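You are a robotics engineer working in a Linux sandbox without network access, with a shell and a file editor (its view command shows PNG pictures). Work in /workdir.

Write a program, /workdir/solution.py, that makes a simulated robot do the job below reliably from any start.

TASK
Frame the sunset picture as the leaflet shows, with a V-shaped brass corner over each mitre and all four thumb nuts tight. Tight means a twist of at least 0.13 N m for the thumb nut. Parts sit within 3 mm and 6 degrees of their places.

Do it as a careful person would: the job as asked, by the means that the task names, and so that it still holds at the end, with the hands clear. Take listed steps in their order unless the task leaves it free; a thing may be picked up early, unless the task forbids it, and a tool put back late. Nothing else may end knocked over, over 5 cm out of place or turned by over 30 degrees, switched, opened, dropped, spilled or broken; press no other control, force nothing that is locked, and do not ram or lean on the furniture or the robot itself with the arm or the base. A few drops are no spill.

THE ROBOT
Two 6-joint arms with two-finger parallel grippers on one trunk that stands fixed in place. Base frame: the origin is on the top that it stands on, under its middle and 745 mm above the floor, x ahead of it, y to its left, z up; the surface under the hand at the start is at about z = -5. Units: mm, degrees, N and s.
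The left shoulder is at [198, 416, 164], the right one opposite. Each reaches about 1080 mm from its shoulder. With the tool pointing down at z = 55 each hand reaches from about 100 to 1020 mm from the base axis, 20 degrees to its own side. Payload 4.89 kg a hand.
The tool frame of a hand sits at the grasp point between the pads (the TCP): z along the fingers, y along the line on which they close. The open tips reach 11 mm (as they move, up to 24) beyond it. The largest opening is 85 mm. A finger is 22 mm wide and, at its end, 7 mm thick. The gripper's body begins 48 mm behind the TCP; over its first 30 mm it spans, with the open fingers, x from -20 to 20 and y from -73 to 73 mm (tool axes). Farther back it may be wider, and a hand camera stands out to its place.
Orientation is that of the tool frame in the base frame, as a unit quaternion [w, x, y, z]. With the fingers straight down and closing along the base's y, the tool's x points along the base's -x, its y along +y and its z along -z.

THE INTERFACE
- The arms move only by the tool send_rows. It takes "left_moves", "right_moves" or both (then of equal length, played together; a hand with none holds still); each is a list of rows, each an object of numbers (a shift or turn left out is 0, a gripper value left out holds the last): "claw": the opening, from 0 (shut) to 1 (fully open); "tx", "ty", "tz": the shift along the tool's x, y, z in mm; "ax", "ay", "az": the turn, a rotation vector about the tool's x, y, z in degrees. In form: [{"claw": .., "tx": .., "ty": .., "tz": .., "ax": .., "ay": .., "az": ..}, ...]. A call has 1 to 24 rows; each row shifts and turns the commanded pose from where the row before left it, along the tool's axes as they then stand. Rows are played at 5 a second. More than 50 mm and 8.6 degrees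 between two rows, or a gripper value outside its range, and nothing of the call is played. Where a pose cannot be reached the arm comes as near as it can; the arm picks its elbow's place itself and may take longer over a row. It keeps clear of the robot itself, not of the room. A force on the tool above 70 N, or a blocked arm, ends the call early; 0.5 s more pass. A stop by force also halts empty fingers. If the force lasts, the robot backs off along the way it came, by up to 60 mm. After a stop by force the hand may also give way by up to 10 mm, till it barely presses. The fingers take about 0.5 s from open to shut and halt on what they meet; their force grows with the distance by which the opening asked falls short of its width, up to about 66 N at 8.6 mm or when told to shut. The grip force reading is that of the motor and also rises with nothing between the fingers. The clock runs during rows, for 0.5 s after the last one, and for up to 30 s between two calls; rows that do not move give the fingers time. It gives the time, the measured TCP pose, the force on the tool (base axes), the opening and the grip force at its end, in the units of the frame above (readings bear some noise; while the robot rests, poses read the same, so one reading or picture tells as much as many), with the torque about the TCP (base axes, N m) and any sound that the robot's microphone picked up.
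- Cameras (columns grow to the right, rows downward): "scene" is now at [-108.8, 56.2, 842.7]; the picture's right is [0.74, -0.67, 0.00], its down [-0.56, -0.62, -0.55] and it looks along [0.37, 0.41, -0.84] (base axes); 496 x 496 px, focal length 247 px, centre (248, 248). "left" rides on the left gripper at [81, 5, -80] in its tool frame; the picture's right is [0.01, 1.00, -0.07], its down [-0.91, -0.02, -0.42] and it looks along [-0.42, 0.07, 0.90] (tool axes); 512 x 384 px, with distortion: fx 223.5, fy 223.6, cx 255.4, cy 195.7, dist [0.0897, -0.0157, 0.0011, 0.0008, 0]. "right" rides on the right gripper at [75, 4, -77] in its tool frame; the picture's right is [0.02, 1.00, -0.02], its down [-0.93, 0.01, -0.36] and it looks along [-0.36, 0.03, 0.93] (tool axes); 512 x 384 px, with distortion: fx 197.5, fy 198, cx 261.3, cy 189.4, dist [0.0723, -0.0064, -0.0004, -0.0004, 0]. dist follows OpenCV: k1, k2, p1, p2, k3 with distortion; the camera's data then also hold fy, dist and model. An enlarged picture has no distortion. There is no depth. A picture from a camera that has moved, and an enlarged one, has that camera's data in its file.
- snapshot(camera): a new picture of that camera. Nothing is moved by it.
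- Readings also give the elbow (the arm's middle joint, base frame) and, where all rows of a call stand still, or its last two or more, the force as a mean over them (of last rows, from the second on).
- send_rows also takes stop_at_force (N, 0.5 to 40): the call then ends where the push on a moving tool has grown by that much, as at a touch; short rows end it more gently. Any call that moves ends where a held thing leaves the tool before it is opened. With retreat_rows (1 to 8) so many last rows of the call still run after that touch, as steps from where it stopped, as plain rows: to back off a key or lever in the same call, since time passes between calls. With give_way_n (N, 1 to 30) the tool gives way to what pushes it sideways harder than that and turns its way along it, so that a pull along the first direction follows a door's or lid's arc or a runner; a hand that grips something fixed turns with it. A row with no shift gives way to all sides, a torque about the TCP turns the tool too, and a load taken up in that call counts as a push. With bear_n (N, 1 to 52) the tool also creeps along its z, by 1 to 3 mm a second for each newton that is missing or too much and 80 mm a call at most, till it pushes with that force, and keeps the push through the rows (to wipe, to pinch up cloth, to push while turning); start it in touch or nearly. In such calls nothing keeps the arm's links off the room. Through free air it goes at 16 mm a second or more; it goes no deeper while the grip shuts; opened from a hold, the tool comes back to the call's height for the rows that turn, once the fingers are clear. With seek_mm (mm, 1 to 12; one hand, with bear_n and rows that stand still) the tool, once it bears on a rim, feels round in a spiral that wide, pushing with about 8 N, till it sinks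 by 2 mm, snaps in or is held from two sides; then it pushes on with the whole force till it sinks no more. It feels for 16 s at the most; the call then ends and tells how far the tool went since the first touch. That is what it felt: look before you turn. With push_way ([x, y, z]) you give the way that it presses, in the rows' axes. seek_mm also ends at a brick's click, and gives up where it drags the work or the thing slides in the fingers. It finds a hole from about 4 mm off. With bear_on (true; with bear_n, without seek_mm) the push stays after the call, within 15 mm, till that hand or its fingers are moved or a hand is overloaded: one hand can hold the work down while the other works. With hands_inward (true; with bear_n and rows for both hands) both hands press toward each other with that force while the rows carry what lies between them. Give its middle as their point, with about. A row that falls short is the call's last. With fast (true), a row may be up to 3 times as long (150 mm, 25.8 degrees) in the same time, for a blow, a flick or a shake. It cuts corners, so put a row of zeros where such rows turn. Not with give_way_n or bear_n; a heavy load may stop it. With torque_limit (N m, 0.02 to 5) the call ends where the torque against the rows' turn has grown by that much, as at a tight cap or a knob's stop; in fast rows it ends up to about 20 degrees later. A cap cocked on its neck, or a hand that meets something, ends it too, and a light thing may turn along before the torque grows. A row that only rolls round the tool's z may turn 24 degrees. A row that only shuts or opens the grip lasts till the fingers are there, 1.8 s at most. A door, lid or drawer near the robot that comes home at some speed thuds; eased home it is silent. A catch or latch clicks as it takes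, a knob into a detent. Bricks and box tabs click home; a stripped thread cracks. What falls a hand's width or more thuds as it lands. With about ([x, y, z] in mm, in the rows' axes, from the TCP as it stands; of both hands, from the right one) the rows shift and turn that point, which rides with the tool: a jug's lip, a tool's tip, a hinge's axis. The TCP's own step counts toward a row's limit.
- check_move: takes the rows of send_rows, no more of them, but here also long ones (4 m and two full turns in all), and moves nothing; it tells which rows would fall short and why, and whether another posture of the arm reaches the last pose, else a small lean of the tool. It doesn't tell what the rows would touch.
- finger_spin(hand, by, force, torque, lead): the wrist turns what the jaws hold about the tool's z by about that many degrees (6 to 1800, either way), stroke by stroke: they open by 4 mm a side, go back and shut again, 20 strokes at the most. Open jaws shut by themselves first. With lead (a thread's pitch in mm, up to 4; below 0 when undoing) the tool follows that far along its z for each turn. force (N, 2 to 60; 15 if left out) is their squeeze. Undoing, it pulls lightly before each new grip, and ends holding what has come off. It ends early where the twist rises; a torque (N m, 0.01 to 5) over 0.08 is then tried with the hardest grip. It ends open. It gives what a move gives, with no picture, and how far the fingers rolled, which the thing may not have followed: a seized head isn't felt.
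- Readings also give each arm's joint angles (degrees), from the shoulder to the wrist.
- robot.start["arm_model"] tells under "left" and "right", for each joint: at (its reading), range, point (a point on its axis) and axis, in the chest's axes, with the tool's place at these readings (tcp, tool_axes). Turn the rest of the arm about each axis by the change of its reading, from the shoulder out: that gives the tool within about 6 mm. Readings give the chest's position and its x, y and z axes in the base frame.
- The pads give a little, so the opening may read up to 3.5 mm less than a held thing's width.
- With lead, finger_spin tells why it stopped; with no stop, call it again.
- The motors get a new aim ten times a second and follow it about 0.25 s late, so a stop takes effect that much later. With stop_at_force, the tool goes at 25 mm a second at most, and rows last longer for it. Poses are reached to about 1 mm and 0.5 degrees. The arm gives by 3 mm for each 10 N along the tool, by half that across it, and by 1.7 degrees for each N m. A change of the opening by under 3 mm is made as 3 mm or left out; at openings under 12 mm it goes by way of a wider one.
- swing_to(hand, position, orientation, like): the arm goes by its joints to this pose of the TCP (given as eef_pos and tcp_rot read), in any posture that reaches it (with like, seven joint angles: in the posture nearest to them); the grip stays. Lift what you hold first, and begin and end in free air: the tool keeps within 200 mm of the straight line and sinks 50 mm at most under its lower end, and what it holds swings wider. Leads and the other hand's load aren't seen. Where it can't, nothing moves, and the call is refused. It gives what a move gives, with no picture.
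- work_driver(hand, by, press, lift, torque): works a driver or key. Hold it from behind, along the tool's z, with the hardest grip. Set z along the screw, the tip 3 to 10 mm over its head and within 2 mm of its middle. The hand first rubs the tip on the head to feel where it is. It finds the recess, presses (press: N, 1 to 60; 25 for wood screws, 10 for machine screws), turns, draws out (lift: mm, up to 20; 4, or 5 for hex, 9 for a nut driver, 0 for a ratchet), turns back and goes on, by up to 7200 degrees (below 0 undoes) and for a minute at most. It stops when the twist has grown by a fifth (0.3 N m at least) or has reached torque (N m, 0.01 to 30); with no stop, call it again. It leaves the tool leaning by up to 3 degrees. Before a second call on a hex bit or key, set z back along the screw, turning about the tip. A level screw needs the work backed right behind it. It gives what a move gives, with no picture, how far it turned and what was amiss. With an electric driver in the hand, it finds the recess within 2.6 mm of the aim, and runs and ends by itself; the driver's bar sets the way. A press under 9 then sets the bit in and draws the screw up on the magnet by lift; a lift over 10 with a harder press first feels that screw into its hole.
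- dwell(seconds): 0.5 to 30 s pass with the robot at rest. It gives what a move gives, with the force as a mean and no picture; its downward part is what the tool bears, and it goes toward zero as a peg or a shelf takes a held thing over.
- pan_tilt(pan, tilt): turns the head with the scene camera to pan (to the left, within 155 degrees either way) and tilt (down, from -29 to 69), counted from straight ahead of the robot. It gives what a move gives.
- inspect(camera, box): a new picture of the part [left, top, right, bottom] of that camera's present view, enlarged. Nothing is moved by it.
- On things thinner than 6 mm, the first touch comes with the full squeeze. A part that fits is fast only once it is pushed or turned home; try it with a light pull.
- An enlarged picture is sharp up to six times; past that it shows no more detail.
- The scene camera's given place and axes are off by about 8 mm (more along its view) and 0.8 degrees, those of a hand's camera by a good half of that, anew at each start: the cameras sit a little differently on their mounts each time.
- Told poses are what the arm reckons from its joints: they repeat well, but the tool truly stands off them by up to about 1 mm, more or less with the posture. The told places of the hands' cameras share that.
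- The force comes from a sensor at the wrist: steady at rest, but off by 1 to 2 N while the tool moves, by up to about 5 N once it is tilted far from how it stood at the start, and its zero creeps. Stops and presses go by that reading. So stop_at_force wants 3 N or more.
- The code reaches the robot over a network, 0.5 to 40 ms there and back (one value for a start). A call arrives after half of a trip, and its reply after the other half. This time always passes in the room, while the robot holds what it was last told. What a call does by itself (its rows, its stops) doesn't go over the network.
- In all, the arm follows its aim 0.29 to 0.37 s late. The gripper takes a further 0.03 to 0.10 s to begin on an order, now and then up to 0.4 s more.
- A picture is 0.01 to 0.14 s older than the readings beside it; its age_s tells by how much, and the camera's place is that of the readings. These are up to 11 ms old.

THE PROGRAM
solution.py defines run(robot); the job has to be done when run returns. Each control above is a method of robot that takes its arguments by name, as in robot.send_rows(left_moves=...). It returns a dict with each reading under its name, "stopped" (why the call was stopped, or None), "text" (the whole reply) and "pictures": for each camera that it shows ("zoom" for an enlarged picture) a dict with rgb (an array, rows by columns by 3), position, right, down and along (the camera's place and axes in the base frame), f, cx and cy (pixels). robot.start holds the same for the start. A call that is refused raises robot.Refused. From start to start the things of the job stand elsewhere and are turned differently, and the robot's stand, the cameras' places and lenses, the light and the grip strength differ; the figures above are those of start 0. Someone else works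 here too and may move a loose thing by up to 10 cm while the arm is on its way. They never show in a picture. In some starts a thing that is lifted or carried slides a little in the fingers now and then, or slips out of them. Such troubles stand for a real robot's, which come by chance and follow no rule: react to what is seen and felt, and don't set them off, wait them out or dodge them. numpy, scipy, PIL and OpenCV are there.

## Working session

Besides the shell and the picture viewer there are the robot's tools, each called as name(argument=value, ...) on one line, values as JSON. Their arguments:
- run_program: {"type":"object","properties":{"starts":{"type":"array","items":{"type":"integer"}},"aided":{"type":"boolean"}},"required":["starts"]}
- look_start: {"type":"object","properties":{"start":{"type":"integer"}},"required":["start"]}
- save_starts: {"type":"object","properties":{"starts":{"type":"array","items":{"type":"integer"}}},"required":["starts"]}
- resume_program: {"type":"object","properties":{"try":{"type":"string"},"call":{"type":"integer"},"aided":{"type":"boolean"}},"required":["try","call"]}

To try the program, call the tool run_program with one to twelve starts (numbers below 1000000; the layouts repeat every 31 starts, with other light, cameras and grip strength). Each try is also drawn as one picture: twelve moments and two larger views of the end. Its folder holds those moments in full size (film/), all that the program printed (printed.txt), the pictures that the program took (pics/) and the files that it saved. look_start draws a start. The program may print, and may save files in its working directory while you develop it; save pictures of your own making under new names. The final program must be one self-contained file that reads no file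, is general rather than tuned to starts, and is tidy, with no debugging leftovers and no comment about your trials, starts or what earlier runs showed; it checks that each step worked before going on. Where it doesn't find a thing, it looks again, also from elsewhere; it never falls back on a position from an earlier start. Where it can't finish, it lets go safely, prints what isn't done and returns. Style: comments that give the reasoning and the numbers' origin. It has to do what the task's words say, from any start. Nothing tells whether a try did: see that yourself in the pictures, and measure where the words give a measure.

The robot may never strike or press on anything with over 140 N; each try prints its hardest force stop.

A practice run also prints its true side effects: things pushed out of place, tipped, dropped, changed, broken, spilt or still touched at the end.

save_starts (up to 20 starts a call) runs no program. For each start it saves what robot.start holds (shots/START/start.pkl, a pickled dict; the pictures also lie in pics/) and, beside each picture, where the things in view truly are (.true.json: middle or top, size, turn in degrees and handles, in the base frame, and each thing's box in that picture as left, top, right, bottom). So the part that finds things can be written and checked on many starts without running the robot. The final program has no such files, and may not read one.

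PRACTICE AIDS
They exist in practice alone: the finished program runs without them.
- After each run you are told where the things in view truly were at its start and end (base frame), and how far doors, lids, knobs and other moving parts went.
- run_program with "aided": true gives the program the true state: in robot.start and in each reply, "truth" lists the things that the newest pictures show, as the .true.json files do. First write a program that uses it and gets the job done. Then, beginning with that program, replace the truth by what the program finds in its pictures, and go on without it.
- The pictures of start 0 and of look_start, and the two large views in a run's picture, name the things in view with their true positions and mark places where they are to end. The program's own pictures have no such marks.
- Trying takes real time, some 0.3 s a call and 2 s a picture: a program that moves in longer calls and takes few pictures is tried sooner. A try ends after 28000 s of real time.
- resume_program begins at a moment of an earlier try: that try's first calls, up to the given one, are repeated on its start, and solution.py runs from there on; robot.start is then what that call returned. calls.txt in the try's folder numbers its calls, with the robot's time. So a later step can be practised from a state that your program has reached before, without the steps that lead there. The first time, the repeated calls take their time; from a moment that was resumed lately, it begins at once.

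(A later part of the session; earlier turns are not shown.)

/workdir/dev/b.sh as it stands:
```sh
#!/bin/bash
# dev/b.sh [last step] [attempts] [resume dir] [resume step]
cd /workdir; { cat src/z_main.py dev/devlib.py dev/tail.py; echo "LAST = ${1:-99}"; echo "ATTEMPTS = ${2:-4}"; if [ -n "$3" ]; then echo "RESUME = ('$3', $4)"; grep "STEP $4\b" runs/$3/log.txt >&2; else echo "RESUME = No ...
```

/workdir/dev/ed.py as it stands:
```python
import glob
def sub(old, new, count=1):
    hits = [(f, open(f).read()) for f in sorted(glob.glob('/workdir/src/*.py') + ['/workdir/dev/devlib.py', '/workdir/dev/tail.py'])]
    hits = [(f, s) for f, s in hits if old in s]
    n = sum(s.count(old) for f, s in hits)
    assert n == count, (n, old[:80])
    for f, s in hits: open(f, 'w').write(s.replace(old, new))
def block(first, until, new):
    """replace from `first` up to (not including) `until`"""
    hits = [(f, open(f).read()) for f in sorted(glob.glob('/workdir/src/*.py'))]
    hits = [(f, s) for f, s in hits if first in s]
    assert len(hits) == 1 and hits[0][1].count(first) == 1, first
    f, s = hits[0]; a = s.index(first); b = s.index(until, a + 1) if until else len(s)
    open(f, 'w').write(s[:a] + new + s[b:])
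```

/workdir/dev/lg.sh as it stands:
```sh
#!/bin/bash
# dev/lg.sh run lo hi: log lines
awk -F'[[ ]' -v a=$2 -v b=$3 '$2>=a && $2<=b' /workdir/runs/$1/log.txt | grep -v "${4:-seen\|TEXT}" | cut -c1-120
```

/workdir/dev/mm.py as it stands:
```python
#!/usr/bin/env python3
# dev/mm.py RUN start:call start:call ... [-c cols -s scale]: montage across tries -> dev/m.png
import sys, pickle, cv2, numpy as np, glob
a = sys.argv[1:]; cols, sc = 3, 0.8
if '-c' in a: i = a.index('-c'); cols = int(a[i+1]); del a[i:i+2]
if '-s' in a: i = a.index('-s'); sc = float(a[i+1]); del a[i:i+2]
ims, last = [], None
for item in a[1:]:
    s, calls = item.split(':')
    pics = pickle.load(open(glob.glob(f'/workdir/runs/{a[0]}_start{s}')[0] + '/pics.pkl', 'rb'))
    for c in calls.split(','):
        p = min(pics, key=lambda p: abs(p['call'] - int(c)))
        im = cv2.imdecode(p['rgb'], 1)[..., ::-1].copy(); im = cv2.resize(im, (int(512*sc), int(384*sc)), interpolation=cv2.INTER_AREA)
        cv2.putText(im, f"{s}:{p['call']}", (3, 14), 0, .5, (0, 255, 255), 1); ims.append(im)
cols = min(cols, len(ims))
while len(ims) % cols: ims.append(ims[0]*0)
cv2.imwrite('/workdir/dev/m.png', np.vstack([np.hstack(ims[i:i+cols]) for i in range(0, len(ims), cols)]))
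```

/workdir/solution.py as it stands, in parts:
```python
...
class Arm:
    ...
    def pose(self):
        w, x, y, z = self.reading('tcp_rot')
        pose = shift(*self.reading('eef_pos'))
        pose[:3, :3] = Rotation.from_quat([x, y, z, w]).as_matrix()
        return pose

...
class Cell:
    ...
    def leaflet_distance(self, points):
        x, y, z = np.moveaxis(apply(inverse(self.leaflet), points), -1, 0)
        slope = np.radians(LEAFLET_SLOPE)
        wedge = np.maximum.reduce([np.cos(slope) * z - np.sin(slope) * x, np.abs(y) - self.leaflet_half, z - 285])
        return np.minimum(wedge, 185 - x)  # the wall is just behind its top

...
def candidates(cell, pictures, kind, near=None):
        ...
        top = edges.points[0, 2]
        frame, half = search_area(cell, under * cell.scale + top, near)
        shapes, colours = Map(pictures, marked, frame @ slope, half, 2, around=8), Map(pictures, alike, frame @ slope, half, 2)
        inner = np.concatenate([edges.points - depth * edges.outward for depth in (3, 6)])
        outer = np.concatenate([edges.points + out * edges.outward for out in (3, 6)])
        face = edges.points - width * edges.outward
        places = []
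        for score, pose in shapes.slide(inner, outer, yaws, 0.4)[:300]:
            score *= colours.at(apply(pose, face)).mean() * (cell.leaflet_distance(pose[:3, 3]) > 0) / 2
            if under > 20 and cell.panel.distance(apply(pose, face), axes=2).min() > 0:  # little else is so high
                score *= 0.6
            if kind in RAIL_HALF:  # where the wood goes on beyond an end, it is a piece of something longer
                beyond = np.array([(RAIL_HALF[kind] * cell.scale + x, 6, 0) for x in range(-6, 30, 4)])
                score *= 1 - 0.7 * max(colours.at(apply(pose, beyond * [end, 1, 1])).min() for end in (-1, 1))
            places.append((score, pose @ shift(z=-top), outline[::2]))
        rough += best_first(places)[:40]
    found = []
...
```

```bash
cd /workdir && cat src/i_flat.py
```

```text
# ---------------------------------------------------------------------------------------------------------------------
# The parts that lie flat: they are taken from above and lowered straight onto their seats

CLEARLY = 0.77  # of the edges of a part that lies as it should, at least this share fits; of a fallen one, less
HOVER = 55.0  # a carried part's underside over the panel, clear of the studs
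UNDER = 5.0  # the tips reach this far under spacer and mount, for a safe hold; these drop the last bit between the pins
ENGAGED = 6.2  # a nut's height over its seat when its thread meets the stud's; on top of the stud it is 9.5


def grip_width(part):
    return {**BAR, 'corner': 2 * LEG_HALF, 'nut': 2 * NUT_RADIUS}.get(part.kind, RAIL_OUT + RAIL_IN) * part.scale


def grips_of(part, lean):
    """The tool's poses on a part, each with a cost. Near a base or the leaflet the tool has to lean; it does so about
    the line on which the fingers close, and by 30 degrees at most toward the camera, which would get too low."""
    s, kind, width = part.scale, part.kind, grip_width(part)
    if kind in BAR:  # across a side, best the middle of a long one
        low, (a, b) = -UNDER, np.array(SHEET) * s - width / 2
        places = [(turn('z', yaw) @ shift(x, b), abs(x) / 20) for yaw in (0, 180) for x in (0, -30, 30)]
        places += [(turn('z', yaw) @ shift(y=a), 3) for yaw in (90, 270)]
    elif kind in RAIL_HALF:  # by its lip, so that the inner finger stays over the pane
        low = (RAIL_HEIGHT - RAIL_LIP) * s + 1.5
        places = [(shift(x, (RAIL_OUT - RAIL_IN) / 2 * s), abs(x) / 5) for x in (0, -20, 20)]
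    elif kind == 'corner':  # across a leg
        low, out = -0.3, LEG_HALF * s + 17 + abs(lean) / 10
        places = [(lying(-out, 0, 0, 180), 0), (lying(0, -out, 0, 270), 0)]
    else:
        low, places = 3.5, [(turn('z', yaw), 0) for yaw in range(0, 180, 45)]
    grips = []
    for (place, cost), yaw, angle in itertools.product(places, (0, 180), {lean, -lean} - {-45}):
        sin, cos = np.sin(np.radians(angle)), np.cos(np.radians(angle))  # the 22 mm wide tips then hold with a corner
        tips = shift(-11 * cos * angle / 45, 0, low + 11 * abs(sin)) @ turn('y', angle)
        hidden = 3 * (kind == 'corner' and yaw == 180)  # the knee then lies behind the fingers, for the camera
        hidden += max(0, -angle) / 8 * (kind != 'nut')  # and a low camera sees little of part and panel
        grips.append((place @ turn('z', yaw) @ tips @ shift(z=tip_reach(width)) @ DOWN, cost + hidden + lean / 3))
    return grips


def hand_room(cell, part, tool, opening, floor=-np.inf):
    """How near the fingers (22 mm wide, 7 mm thick at the end, then spreading) and the camera get to the table and to other
    parts. The floor on which the part lies does not count: the tips stop on that."""
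    profile = [(0, 0), (7, 0), (9, 10), (12, 22), (16, 36), (28, 48), (38, 62), (63 - opening / 2, 81)]
    fingers = [(x, side * (opening / 2 + out), tip_reach(opening) - up)
               for x in (-11, -4, 4, 11) for side in (-1, 1) for out, up in profile]
    points = apply(tool, np.r_[fingers, box_corners((60, -34, -124), (108, 39, -76))])
    points[:, 2] = np.maximum(points[:, 2], floor + 4)
    gaps = [other.distance(points).min() for other in [cell.panel, *cell.parts] if other is not part]
    return min(gaps + [points[:, 2].min() - cell.table] * bool(floor < cell.table - 50))


def is_covered(cell, arm, part, tool):
    """Whether the frame stands between the hand's camera and a part."""
    ray = np.linspace(part.centre, (tool @ arm.mount)[:3, 3], 30)
    return any(other.distance(ray).min() < 5 for other in cell.seated(*RAIL_HALF))


def plan_flat(cell, part):
    """The arm, grip and seat for a part, chosen so that the others of its kind can also get to a seat; or None.

    Room beyond 12 mm earns nothing, so a plain grip by the arm that is at work wins wherever it will do."""
    if part.kind == 'nut':  # it is round, so its grips can be lined up with the nearest base
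        part.pose = lying(*part.pose[:3, 3], np.degrees(np.arctan2(*nearest_spoke(cell, [part.centre])[::-1])))
    seats = cell.free_seats(part.kind)
    parts = [part, *(other for other in cell.loose(part.kind) if other is not part)][:len(seats)]
    best = {}
    for lean in (0, 15, 30, 45):
        for arm in cell.arms:
            putting = {}  # a round nut gives the same few tool poses again and again

            def put_ease(seat):
                tool = cell.panel.pose @ seat @ grip
                key = (tool.round(1) + 0).tobytes()
                if key not in putting:
                    putting[key] = cell.ease(arm, [tool, shift(z=45) @ tool], apply(inverse(grip), part.hull()))
                return putting[key]

            for grip, cost in grips_of(part, lean):
                cost += 2 * (arm is not cell.working)
                for i, each in enumerate(parts):
                    tool = each.pose @ grip
                    take = min(cell.ease(arm, [tool, shift(z=70) @ tool]),
                               4 * hand_room(cell, each, tool, grip_width(each) + 10, each.pose[2, 3]))
                    blind = 3 * is_covered(cell, arm, each, shift(z=16) @ tool)
                    for j, turns in enumerate(seats if take > 0 else []):
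                        seat = max(turns, key=put_ease)
                        ease = min(take, put_ease(seat))
                        mark = min(4 * ease - 9, ease, 12) + 0.01 * (take + put_ease(seat)) - cost - blind
                        if ease > 0 and mark > best.get((i, j), [-99])[0]:
                            best[i, j] = mark, arm, grip, seat
        orders = [order for order in itertools.permutations(range(len(seats)), len(parts)) if (0, order[0]) in best]
        marks = {order: [best.get(pair, [-50])[0] for pair in enumerate(order)] for order in orders}
        order = max(orders, key=lambda order: sum(marks[order]), default=None)
        if order and min(marks[order]) > 12 - (lean + 15) / 3:  # more lean could not do better
            break
    if not order:
        return None
    log('plan', part.kind, best[0, order[0]][1].name, 'lean', round(tilt_of(best[0, order[0]][2])), np.array(marks[order]))
    return best[0, order[0]][1:]


def shows_bore(picture, nut):
    """Whether a nut is upside down: the rim of its 6 mm bore is a step from light to dark, while a dome's middle gleams."""
    middles = ground_grid(nut.pose @ shift(z=NUT_HEIGHT * nut.scale), *[np.arange(-3, 3.1, 0.5)] * 2).reshape(-1, 1, 3)
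    inner, outer = (sample(picture, np.log(picture.rgb.sum(2) + 30), middles + circle(0, 0, 0, radius, count=24).points)[0]
                    for radius in (2.4 * nut.scale, 4 * nut.scale))
    log('bore', np.percentile(outer - inner, 35, axis=1).max())
    return np.percentile(outer - inner, 35, axis=1).max() > 0.1


def measure_part(cell, arm, part, pictures, spread, reaches):
    """Refines a lying part's pose from pictures, the last one just taken. Returns the share of its edges that fit."""
    if part.kind in ('corner', 'nut'):
        pictures = [cell.enlarge(arm, pictures[-1], part.bodies(), 10)]
    if part.kind == 'nut' and 'nut' in cell.astray and spread > 2 and shows_bore(pictures[0], part):
        return 0
    if part.kind == 'nut':  # the gleams and shades on its dome are stronger than its edge, so only the material counts
        pictures[0].rgb = np.dstack([100 * brassiness(tones_of(cell, pictures[0]))] * 3)
    tip = spread if part.kind in BAR and len(pictures) > 1 else 1e-3  # these lie on bars, and may have tipped off one
    height = spread / 4 if part.kind == 'corner' else tip  # their rest is 11 to 13 mm high
    spreads = spread, spread, height, tip, tip, 1e-3 if part.kind == 'nut' else spread
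    pose, share = fit_pose(pictures, part.outline, part.pose, spreads, reaches)
    log('measure', part.kind, six_of(inverse(part.pose) @ pose), share)
    part.pose = pose
    return share


def tell_from_shadow(part, pictures):
    """A card's shadow is a ring like the card, and the black spacer's is as dark. So fits are started from places round
    about, and the one with the sharpest edges is taken."""
    flat = lying(*part.pose[:3, 3], yaw_of(part.pose))
    guesses = [part.pose] + [flat @ shift(x, y) for x in (0, -10, 10) for y in (0, -10, 10)]
    guesses = [climb(pictures, part.outline[::2], guess, TIPPING_STEPS, 4)[1] for guess in guesses]
    fits = [fit_pose(pictures, part.outline, guess, [4] * 6, (4, 2.5, 1.5))[0] for guess in guesses]
    part.pose = best_supported(pictures, part.outline, fits)[1]


def look_closely(cell, arm, part):
    """Finds a part anew from straight above; someone may have moved it since it was last seen. Returns the share of its
    edges that fit."""
    two = part.kind in BAR or part.kind in cell.astray  # two views tell the height
    for _ in range(3):
        pictures = []
        for aside in (-45, 45) if two else (0,):
            pictures += cell.view(arm, part.centre + aside * part.pose[:3, int(part.kind in RAIL_HALF)], 240)
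        others = [other.centre for other in cell.loose(part.kind) if other is not part]
        found = best_first((mark / np.hypot(80, np.linalg.norm(seen.centre - part.centre)), mark, seen)
                           for mark, seen in detect(cell, pictures, part.kind, part.centre)
                           if not any(np.linalg.norm((seen.centre - other)[:2]) < 12 for other in others))
        if not found:
            break
        _, mark, seen = found[0]
        if np.linalg.norm((seen.centre - part.centre)[:2]) < 20:
            part.pose = seen.pose
            if part.kind in BAR:
                tell_from_shadow(seen, pictures)
            share = measure_part(cell, arm, seen, pictures, 4, (4, 2.5, 1.5))
            if LOOKS[part.kind][0] == 'brass' and mark < 0.3 and share < CLEARLY:  # a joint in a pine rest reaches 0.26
                break
            if share > (0.5 if part.kind in BAR or not two else CLEARLY):
                part.pose = seen.pose
            cell.parts += [other for _, mark, other in found[1:] if mark > 0.42]  # the survey may have missed these
            return share
        cell.mistaken += [(part.kind, part.pose[:2, 3])] * (part.kind not in cell.astray)
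        part.pose = seen.pose
    raise cell.forget(part, 'is not where it seemed to be')


def take_flat(cell, arm, part, grip):
    """Takes a part, keeping an eye on it till the fingers are just above it."""
    width = grip_width(part)
    above, opening = {'corner': (25, 85), 'nut': (35, 50)}.get(part.kind, (50, width + 30))

    def watch(part, least):
        if not is_covered(cell, arm, part, arm.pose) and measure_part(cell, arm, part, [cell.look(arm)], 2, (3, 1.5, 1)) < least:
            raise Trouble(f'the {part.kind} has moved')

    cell.travel(arm, drawn_back(part.pose @ grip, above), opening)
    watch(part, 0.5)
    tool, under = part.pose @ grip, UNDER * (part.kind in BAR)
    arm.line(drawn_back(tool, 16 + under), opening=width + 10)
    watch(copy.copy(part), 0.35)  # the fingers now hide too much of it for a measurement
    if arm.lower(tool, step=4):
        if arm.pose[2, 3] > tool[2, 3] + under + 2.5:
            raise Trouble(f'the fingers met something beside the {part.kind}')
        arm.line(shift(z=0.3) @ arm.aim)
    grip = grip @ shift(*(inverse(tool) @ arm.pose)[:3, 3] * [1, 0, 1])  # the fingers centre the part
    take_up(cell, arm, part, width, part.pose)
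    arm.hold = grip
    if part.kind in BAR:  # if it has tipped, the way has to allow for its lowest corner
        measure_hold(arm, part, [from_tool(arm, cell.look(arm))])


def from_tool(arm, picture):
    """The picture with its camera placed in the tool's frame, in which a held part stands still."""
    picture, back = copy.copy(picture), inverse(arm.pose)
    picture.pose, picture.hidden = back @ picture.pose, [apply(back, body) for body in picture.hidden]
    return picture


def centre_on_stud(cell, arm, picture, seat):
    """Rails and corners have play, so the aim is taken at the stud itself: a flat top 3 mm wide, with a 1 mm chamfer."""
    tip = pose = cell.panel.pose @ shift(*seat[:2, 3], STUD[2] * cell.scale)
    close = cell.enlarge(arm, picture, tip[:3, 3], 8)
    rings = (circle(0, 0, 0, 1.5, count=24) + circle(0, 0, -1, 2.5, count=40)).scaled(cell.scale)
    for steps in (np.arange(-3.5, 3.6, 0.25), np.arange(-0.3, 0.31, 0.1)):
        support, pose = best_supported([close], rings, [pose @ shift(x, y) for x in steps for y in steps])
    log('stud', (pose - tip)[:2, 3], support)
    DEBUG.append(('stud', close.call, tip, pose))
    if support > 0.3:
        cell.set_panel(shift(*(pose - tip)[:2, 3]) @ cell.panel.pose)


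def measure_hold(arm, part, pictures):
    """Finds how a part lies in the fingers. The pads fix it across them, but thin card may droop; and if the edges don't
    fit, it has slid down or swung between them."""
    fingers, droop = shift(z=tip_reach(arm.opening) - 3), 1.0 if part.kind in BAR else 0.1
    outline = {'nut': part.outline, 'corner': Outline(*part.outline.columns()[:3])}.get(part.kind, part.outline.solid())
    turns = (1e-3,) * 3 if part.kind == 'nut' else (droop, 0.15, 0.15)
    pose, share = fit_pose(pictures, outline, inverse(arm.hold), (0.5, 0.3, 0.2, *turns), (2.5, 1.5, 1), fingers)
    if share < 0.9 and part.kind != 'nut':
        guesses = [fingers @ turn('y', swing) @ inverse(arm.hold @ fingers) for swing in range(-10, 11, 5)]
        fits = [fit_pose(pictures[-1:], outline, guess, (1, 0.3, 2, droop, 3, 0.2), (5, 3, 2, 1.5, 1), fingers)
                for guess in guesses]
        pose, share = max([(pose, share)] + [(slid, fit - 0.07) for slid, fit in fits], key=lambda pair: pair[1])
    log('in hand', six_of(inverse(fingers) @ pose @ arm.hold @ fingers), share)
    if share < 0.55:
        raise Trouble(f'the {part.kind} has shifted in the fingers')
    arm.hold = inverse(pose)


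def aim_flat(cell, arm, part, seat):
    """Carries a part over its seat, measuring the panel and the part in the fingers on the way."""
    hover, small, held = shift(z=HOVER * cell.scale - seat[2, 3]) @ seat @ arm.hold, part.kind in ('corner', 'nut'), []
    camera = (hover @ arm.mount)[:3, 3]
    sight = (camera - hover[:3, 2] * (camera[2] - STUD[2] * cell.scale) / hover[2, 2])[:2]

    def has_room(stop):
        return cell.ease(arm, [stop], arm.load) > 8 and np.linalg.norm(nearest_spoke(cell, apply(stop, arm.load))) > BULGE

    def look_at(place):
        stops = [cell.panel.pose @ shift(*share * (place - sight)) @ hover for share in (1, 0.7, 0.4, 0)]
        cell.travel(arm, next(filter(has_room, stops), stops[-1]))
        part.pose = arm.pose @ inverse(arm.hold)
        picture = cell.look(arm)
        held.append(from_tool(arm, cell.enlarge(arm, picture, part.bodies(), 8) if small else picture))
        picture.hidden += part.bodies()
        return picture

    # The hand first stops where its camera looks at the middle of the panel, and so sees edges all round. Spacer and mount
    # would hide the panel's near end from there, so that is looked at through their window.
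    first = np.clip(sight, (-65, -40), (65, 40)) + 75 * hover[:2, 0] * (part.kind in BAR)
    for least in (0.72, 0.55):
        pictures = [look_at(first), look_at(seat[:2, 3] if small else sight)]
        if measure_panel(cell, pictures, cell.panel.pose, (3, 2, 1.5), least):
            break
        find_panel_again(cell, arm)
    else:
        raise Trouble('the back panel cannot be measured')
    if small:
        centre_on_stud(cell, arm, pictures[1], seat)
    cell.travel(arm, cell.panel.pose @ hover)
    measure_hold(arm, part, held[-2:])


def press_in(cell, arm, part, seat):
    """Lowers a part onto its pins or its stud. Returns how much too high it then seems."""
    s, place = cell.scale, cell.panel.pose @ seat
    goal = shift(z=ENGAGED * s * (part.kind == 'nut')) @ place @ arm.hold
    if part.kind in RAIL_HALF:
        # A rail goes down 7 mm outside its place and then in between its neighbours, before the pins reach its holes.
        out = 7 * place[:3, 1]
        arm.line(shift(*out + [0, 0, (STUD[2] + 3) * s]) @ goal)
        if not arm.lower(shift(*out + [0, 0, 16.5 * s]) @ goal):
            arm.play([shift(*share * out + [0, 0, 16.5 * s]) @ goal for share in (0.7, 0.4, 0.2, 0, 0)])
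    else:
        arm.settle(shift(z=(STUD[2] + 3) * s - seat[2, 3]) @ place @ arm.hold)
    arm.lower(shift(z=-2) @ goal, step=2.5)
    log('short', arm.pose[2, 3] - goal[2, 3], arm.force)
    force, home = 4 if part.kind in (*BAR, 'nut') else 9, goal[2, 3] + UNDER * (part.kind in BAR)
    if arm.pose[2, 3] > home + 0.8:  # heights are known to about 1 mm
        ease_home(arm, home + 1.8, force)
    # On top of its stud a nut is 3 mm too high; on their pins a corner is 5 mm and the others 13 or more. Less than that
    # comes of a slide in the fingers.
    if arm.pose[2, 3] > home + {'nut': 1.8, 'corner': 3.8}.get(part.kind, 6):
        raise Trouble(f'the {part.kind} does not go down')
    return arm.pose[2, 3] - home


def set_in(cell, arm, part, seat):
    """Leaves a part on its seat. True if it was felt to go all the way down."""
    down = False
    with contextlib.suppress(Slipped):  # from here, it may well have dropped into place
        down = press_in(cell, arm, part, seat) < 1.8
        arm.grip(grip_width(part) + 24)  # a part may cling to a pad: at this width the pins strip it off
    arm.held = None
    note_seated(cell, part, seat)
    arm.rise(35)
    return down


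def is_on_seat(cell, arm, part):
    """Sees from above whether a rail or a corner is on its seat. A glare may hide it, so it gets a second look."""
    for point in (cell.panel.pose[:3, 3], part.centre):
        pictures = cell.view(arm, point, 230)
        if not measure_panel(cell, pictures, cell.panel.pose, (6, 3, 1.5)):
            pictures = find_panel_again(cell, arm)
        pose, share = fit_pose(pictures, part.outline.solid(), part.pose, (1, 1, 1e-3, 1e-3, 1e-3, 1), (3, 2), tolerance=1.2)
        log('seat', part.kind, six_of(inverse(part.pose) @ pose)[[0, 1, 5]], share)
        if share > 0.45:
            return True
    return False


def choose_flat(cell, kind):
    """A loose part of this kind, measured and lying as it should, and the plan for it."""
    if cell.attempt > 1:
        cell.astray.add(kind)
    if cell.attempt:  # the last attempt may have pushed the frame, whose own parts must not be taken for loose ones
        with contextlib.suppress(Trouble):  # a fallen card may hide it
            find_panel_again(cell, cell.working)
    if not cell.loose(kind):
        take_stock(cell, survey(cell))
    if not cell.loose(kind):
        raise Trouble(f'no {kind} is in sight')
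    part = cell.loose(kind)[0]
    for looks in range(8):
        plan, stray = plan_flat(cell, part), kind in cell.astray - BAR.keys()
        cell.change_to(plan[0] if plan else cell.handiest(part.centre))
        share = look_closely(cell, cell.working, part)
        if share < 0.5 and not stray:
            raise cell.forget(part, 'is not where it seemed to be')
        doubted = stray and (share < CLEARLY or cell.attempt % 4 == 3 and not looks)  # or it keeps failing as it lies
        if not doubted or set_right(cell, part):
            plan = plan_flat(cell, part)
            if plan:
                return part, plan
            cell.astray.add(kind)  # it may tip over as it is fetched
            fetch(cell, part)
    raise cell.forget(part, 'cannot be brought to lie as it should')


def put_flat(cell, kind):
    part, (arm, grip, seat) = choose_flat(cell, kind)
    cell.change_to(arm)
    take_flat(cell, arm, part, grip)
    aim_flat(cell, arm, part, seat)
    down = set_in(cell, arm, part, seat)
    if kind in (*RAIL_HALF, 'corner') and not is_on_seat(cell, arm, part):
        raise cell.unseat(part, 'is not on its seat')
    if not down and kind not in BAR:
        # Where to feel its top. Over an empty seat the fingers get at least 4 mm lower.
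        top = {'corner': (-PIN_GAP / 2, 0, BRASS), 'nut': (0, 0, ENGAGED + NUT_HEIGHT)}.get(kind, (0, 8, RAIL_HEIGHT))
        if feels_wrong(cell, part.pose @ shift(*np.array(top) * part.scale)):
            raise cell.unseat(part, 'is not down on its seat')
    cell.astray.discard(kind)
    cell.spot = None


def put_card(cell, kind):
    """Spacer or mount. The side that was held went down by feel; the far one could still hang on a pin."""
    if not cell.seated(kind):
        put_flat(cell, kind)
    part = cell.seated(kind)[0]
    a, b = (np.array(SHEET) - BAR[kind] / 2) * cell.scale
    hand = apply(inverse(part.pose), cell.working.pose[:3, 3])[:2]
    check_sheet(cell, part, sorted([(0, b), (0, -b), (a, 0), (-a, 0)], key=lambda place: hand @ place)[:2])
```

```bash
cd /workdir && dev/lg.sh 052_start425 477 800 zzz | grep -v "panel" | head -50; python3 dev/mm.py 052 425:376,413,447,481 -c 2 -s 1
```

```text
[480 787s]    seen corner [ 371.5 -608.5    3.4  169.4    0. ] 0.08
[481 787s] measure corner [ 2.25 -0.48 -0.38  0.   -0.   -5.81] 0.12
[481 787s] Trouble with a brass corner: the corner is not where it seemed to be.
[510 848s]    seen corner [ 423.9 -607.3    3.4  -60.7    0. ] 0.08
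[510 848s]    seen nut [429.3 -54.6  -9.    5.4   0. ] 0.5
[510 848s]    seen nut [ 479.  -135.3   -9.     9.6    0. ] 0.49
[510 848s]    seen nut [ 466.9 -305.6   -9.     2.6    0. ] 0.48
[510 848s]    seen nut [385.5 198.8  -9.    4.    0. ] 0.47
[510 848s]    seen nut [ 341.4 -633.2   -9.    -1.6    0. ] 0.11
[510 848s] plan corner right lean 0 [10.6]
[514 861s]    seen corner [ 358.2 -586.     3.4  133.2    0. ] 0.08
[517 864s]    seen corner [ 361.7 -587.9    3.4  133.9    0. ] 0.08
[518 864s] measure corner [-0.16 -1.17  0.22 -0.   -0.   -6.2 ] 0.1
[518 864s] Trouble with a brass corner: the corner is not where it seemed to be.
[543 903s]    seen corner [ 565.3 -308.8   30.4  109.4    0. ] 0.21
[543 903s]    seen corner [ 196.2  -48.9    3.4 -174.8    0. ] 0.1
[543 903s]    seen corner [ 593.3 -342.5    3.4 -159.1    0. ] 0.09
[543 903s]    seen corner [ 398.5 -556.1   -9.    38.8    0. ] 0.08
[543 903s]    seen corner [227.5 -16.9   3.4 166.8   0. ] 0.08
[543 903s]    seen nut [ 477.1 -136.5   -9.    -0.2    0. ] 0.63
[543 903s]    seen nut [ 466.9 -305.6   -9.     8.2    0. ] 0.62
[543 903s]    seen nut [385.5 197.8  -9.    9.6   0. ] 0.58
[543 903s]    seen nut [429.3 -55.6  -9.    1.9   0. ] 0.58
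[543 903s]    seen nut [ 598.6 -342.4   -9.    49.6    0. ] 0.22
[543 903s] plan corner right lean 0 [3.84]
[551 924s]    seen corner [ 595.2 -340.9    3.4  -68.2    0. ] 0.11
[557 931s]    seen corner [ 594.7 -340.9    3.4  -68.2    0. ] 0.11
[558 931s] measure corner [ 0.22 -0.44  0.09  0.    0.   -1.28] 0.54
[558 931s] Trouble with a brass corner: the corner is not where it seemed to be.
[584 978s]    seen corner [369.7 -45.8  19.  -84.7   0. ] 0.11
[584 978s]    seen corner [ 571.1 -305.9   19.   108.7    0. ] 0.1
[584 978s]    seen corner [ 396.9 -563.2   -9.    49.9    0. ] 0.09
[584 978s]    seen corner [ 412.7 -628.2    3.4 -118.1    0. ] 0.06
[584 978s]    seen corner [ 402.8 -611.2   30.4 -104.5    0. ] 0.06
[584 978s]    seen nut [ 466.9 -305.6   -9.     0.5    0. ] 0.64
[584 978s]    seen nut [385.6 196.9  -9.    9.6   0. ] 0.62
[584 978s]    seen nut [ 477.1 -136.5   -9.     0.5    0. ] 0.58
[584 978s]    seen nut [429.3 -55.6  -9.    6.1   0. ] 0.52
[584 978s]    seen nut [ 597.8 -343.6   -9.    -1.6    0. ] 0.19
[592 998s]    seen corner [ 193.7  -46.5    3.4 -177.4    0. ] 0.15
[592 998s]    seen corner [185.6  82.4   3.4  91.8   0. ] 0.09
[592 998s]    seen corner [197.8  72.6  19.   93.2   0. ] 0.09
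[592 998s]    seen corner [369.8 -43.6  19.  -88.7   0. ] 0.08
[592 998s]    seen corner [ 214.5  -44.4   30.4 -172.2    0. ] 0.08
[593 998s] measure corner [ 2.49 -0.59 -0.28 -0.   -0.   -0.56] 0.4
[593 998s] Trouble with a brass corner: the corner is not where it seemed to be.
[620 1053s]    seen corner [229.5 -16.8   3.4 167.5   0. ] 0.09
[620 1053s]    seen corner [ 401.3 -572.9   -9.    37.4    0. ] 0.07
[620 1053s]    seen corner [378.2  81.1  -9.    0.2   0. ] 0.07
[620 1053s]    seen nut [429.3 -54.6  -9.   -0.9   0. ] 0.51
```

View /workdir/dev/m.png

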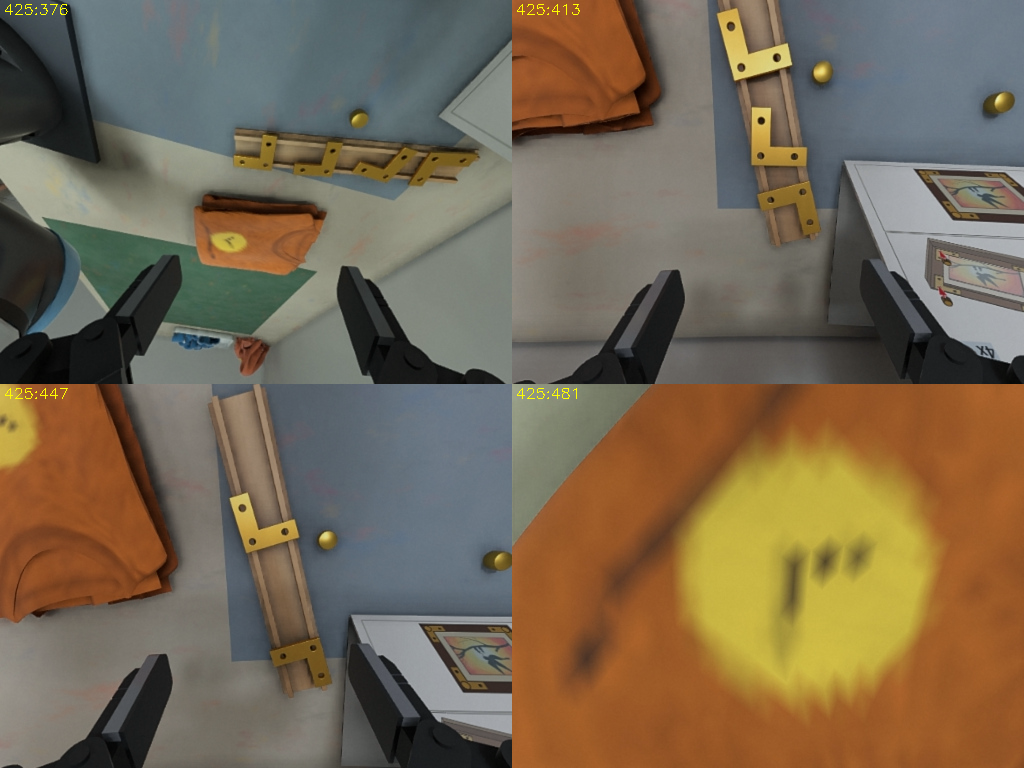

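```bash
cd /workdir && python3 - <<'E'
exec(open('dev/ed.py').read())
sub("(cell.leaflet_distance(pose[:3, 3]) > 0) / 2","(cell.leaflet_distance(pose[:3, 3]) > -12) / 2")
E
cat dev/tail.py; python3 dev/ev.py 052 | cut -c1-200; dev/b.sh 99 9; python3 -c "import ast;ast.parse(open('solution.py').read())"
```

```text
def print(text):
    log(text)
    if not text.startswith('Done'): builtins.print(f'[{CALLS[0]}]', text[:150], flush=True)
def run(robot):
    global LOGFILE
    LOGFILE = True; index = -1
    try:
        if RESUME: cell = load(robot, f'/workdir/runs/{RESUME[0]}/state_{RESUME[1]}.pkl')
        else: cell = Cell(robot); START[0] = dict(robot.start, pictures={k: dict(v, rgb=None) for k, v in robot.start['pictures'].items()})
        if RESUME and len(RESUME) > 2:
            kind, x, y, CALLS[0] = RESUME[2:]; cell.astray.add(kind); part = cell.loose(kind)[0]; part.pose = lying(x, y, cell.table, yaw_of(part.pose))
            for a in cell.left, cell.right: a.reset_aim()
            cell.working = max((cell.left, cell.right), key=lambda a: np.abs(a.joints - a.parking).max())
        for index, step in list(enumerate(STEPS))[RESUME[1] if RESUME else 0:LAST]:
            save(cell, index); log('STEP', index, step[0])
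            if not carry_out(cell, *step): print(f'NOT DONE from step {index}'); break
        else: save(cell, index + 1); log('STEP', index + 1)
        if cell.panel: cell.attempt = 0; cell.view(cell.working, cell.panel.pose[:3, 3], 230); log('final panel', P(cell.panel.pose), cell.scale)
        carry_out(cell, 'taking the hands clear', lambda cell: cell.park(cell.working))
    except Exception: builtins.print(traceback.format_exc()[-700:])
    builtins.print(f'end step {index} sim {NOW[0]:.0f} real {time.time() - T0:.0f} cpu {time.process_time():.0f}')
    dump()
052_start409 layout 6 good 15 off [] troubles 0 sim 1483.8
052_start413 layout 10 good 15 off [] troubles 2 sim 1605.8
052_start418 layout 15 good 15 off [] troubles 3 sim 1429.5
052_start419 layout 16 good 15 off [] troubles 1 sim 1340.8
052_start420 layout 17 good 0 off ['picture 357/90/92', 'spacer 195/79/5', 'mount 366/28/99', 'pane 394/90/92'] troubles 20 sim 711.2
052_start421 layout 18 good 15 off [] troubles 0 sim 1240.2
052_start422 layout 19 good 15 off [] troubles 2 sim 1394.0
052_start423 layout 20 good 15 off [] troubles 2 sim 1519.8
052_start424 layout 21 good 15 off [] troubles 1 sim 1455.0
052_start425 layout 22 good 10 off ['corner 316/161/0', 'nut 107/2/0', 'nut 58/16/0', 'nut 124/7/0'] troubles 10 sim 1386.3
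2854 solution.py
```

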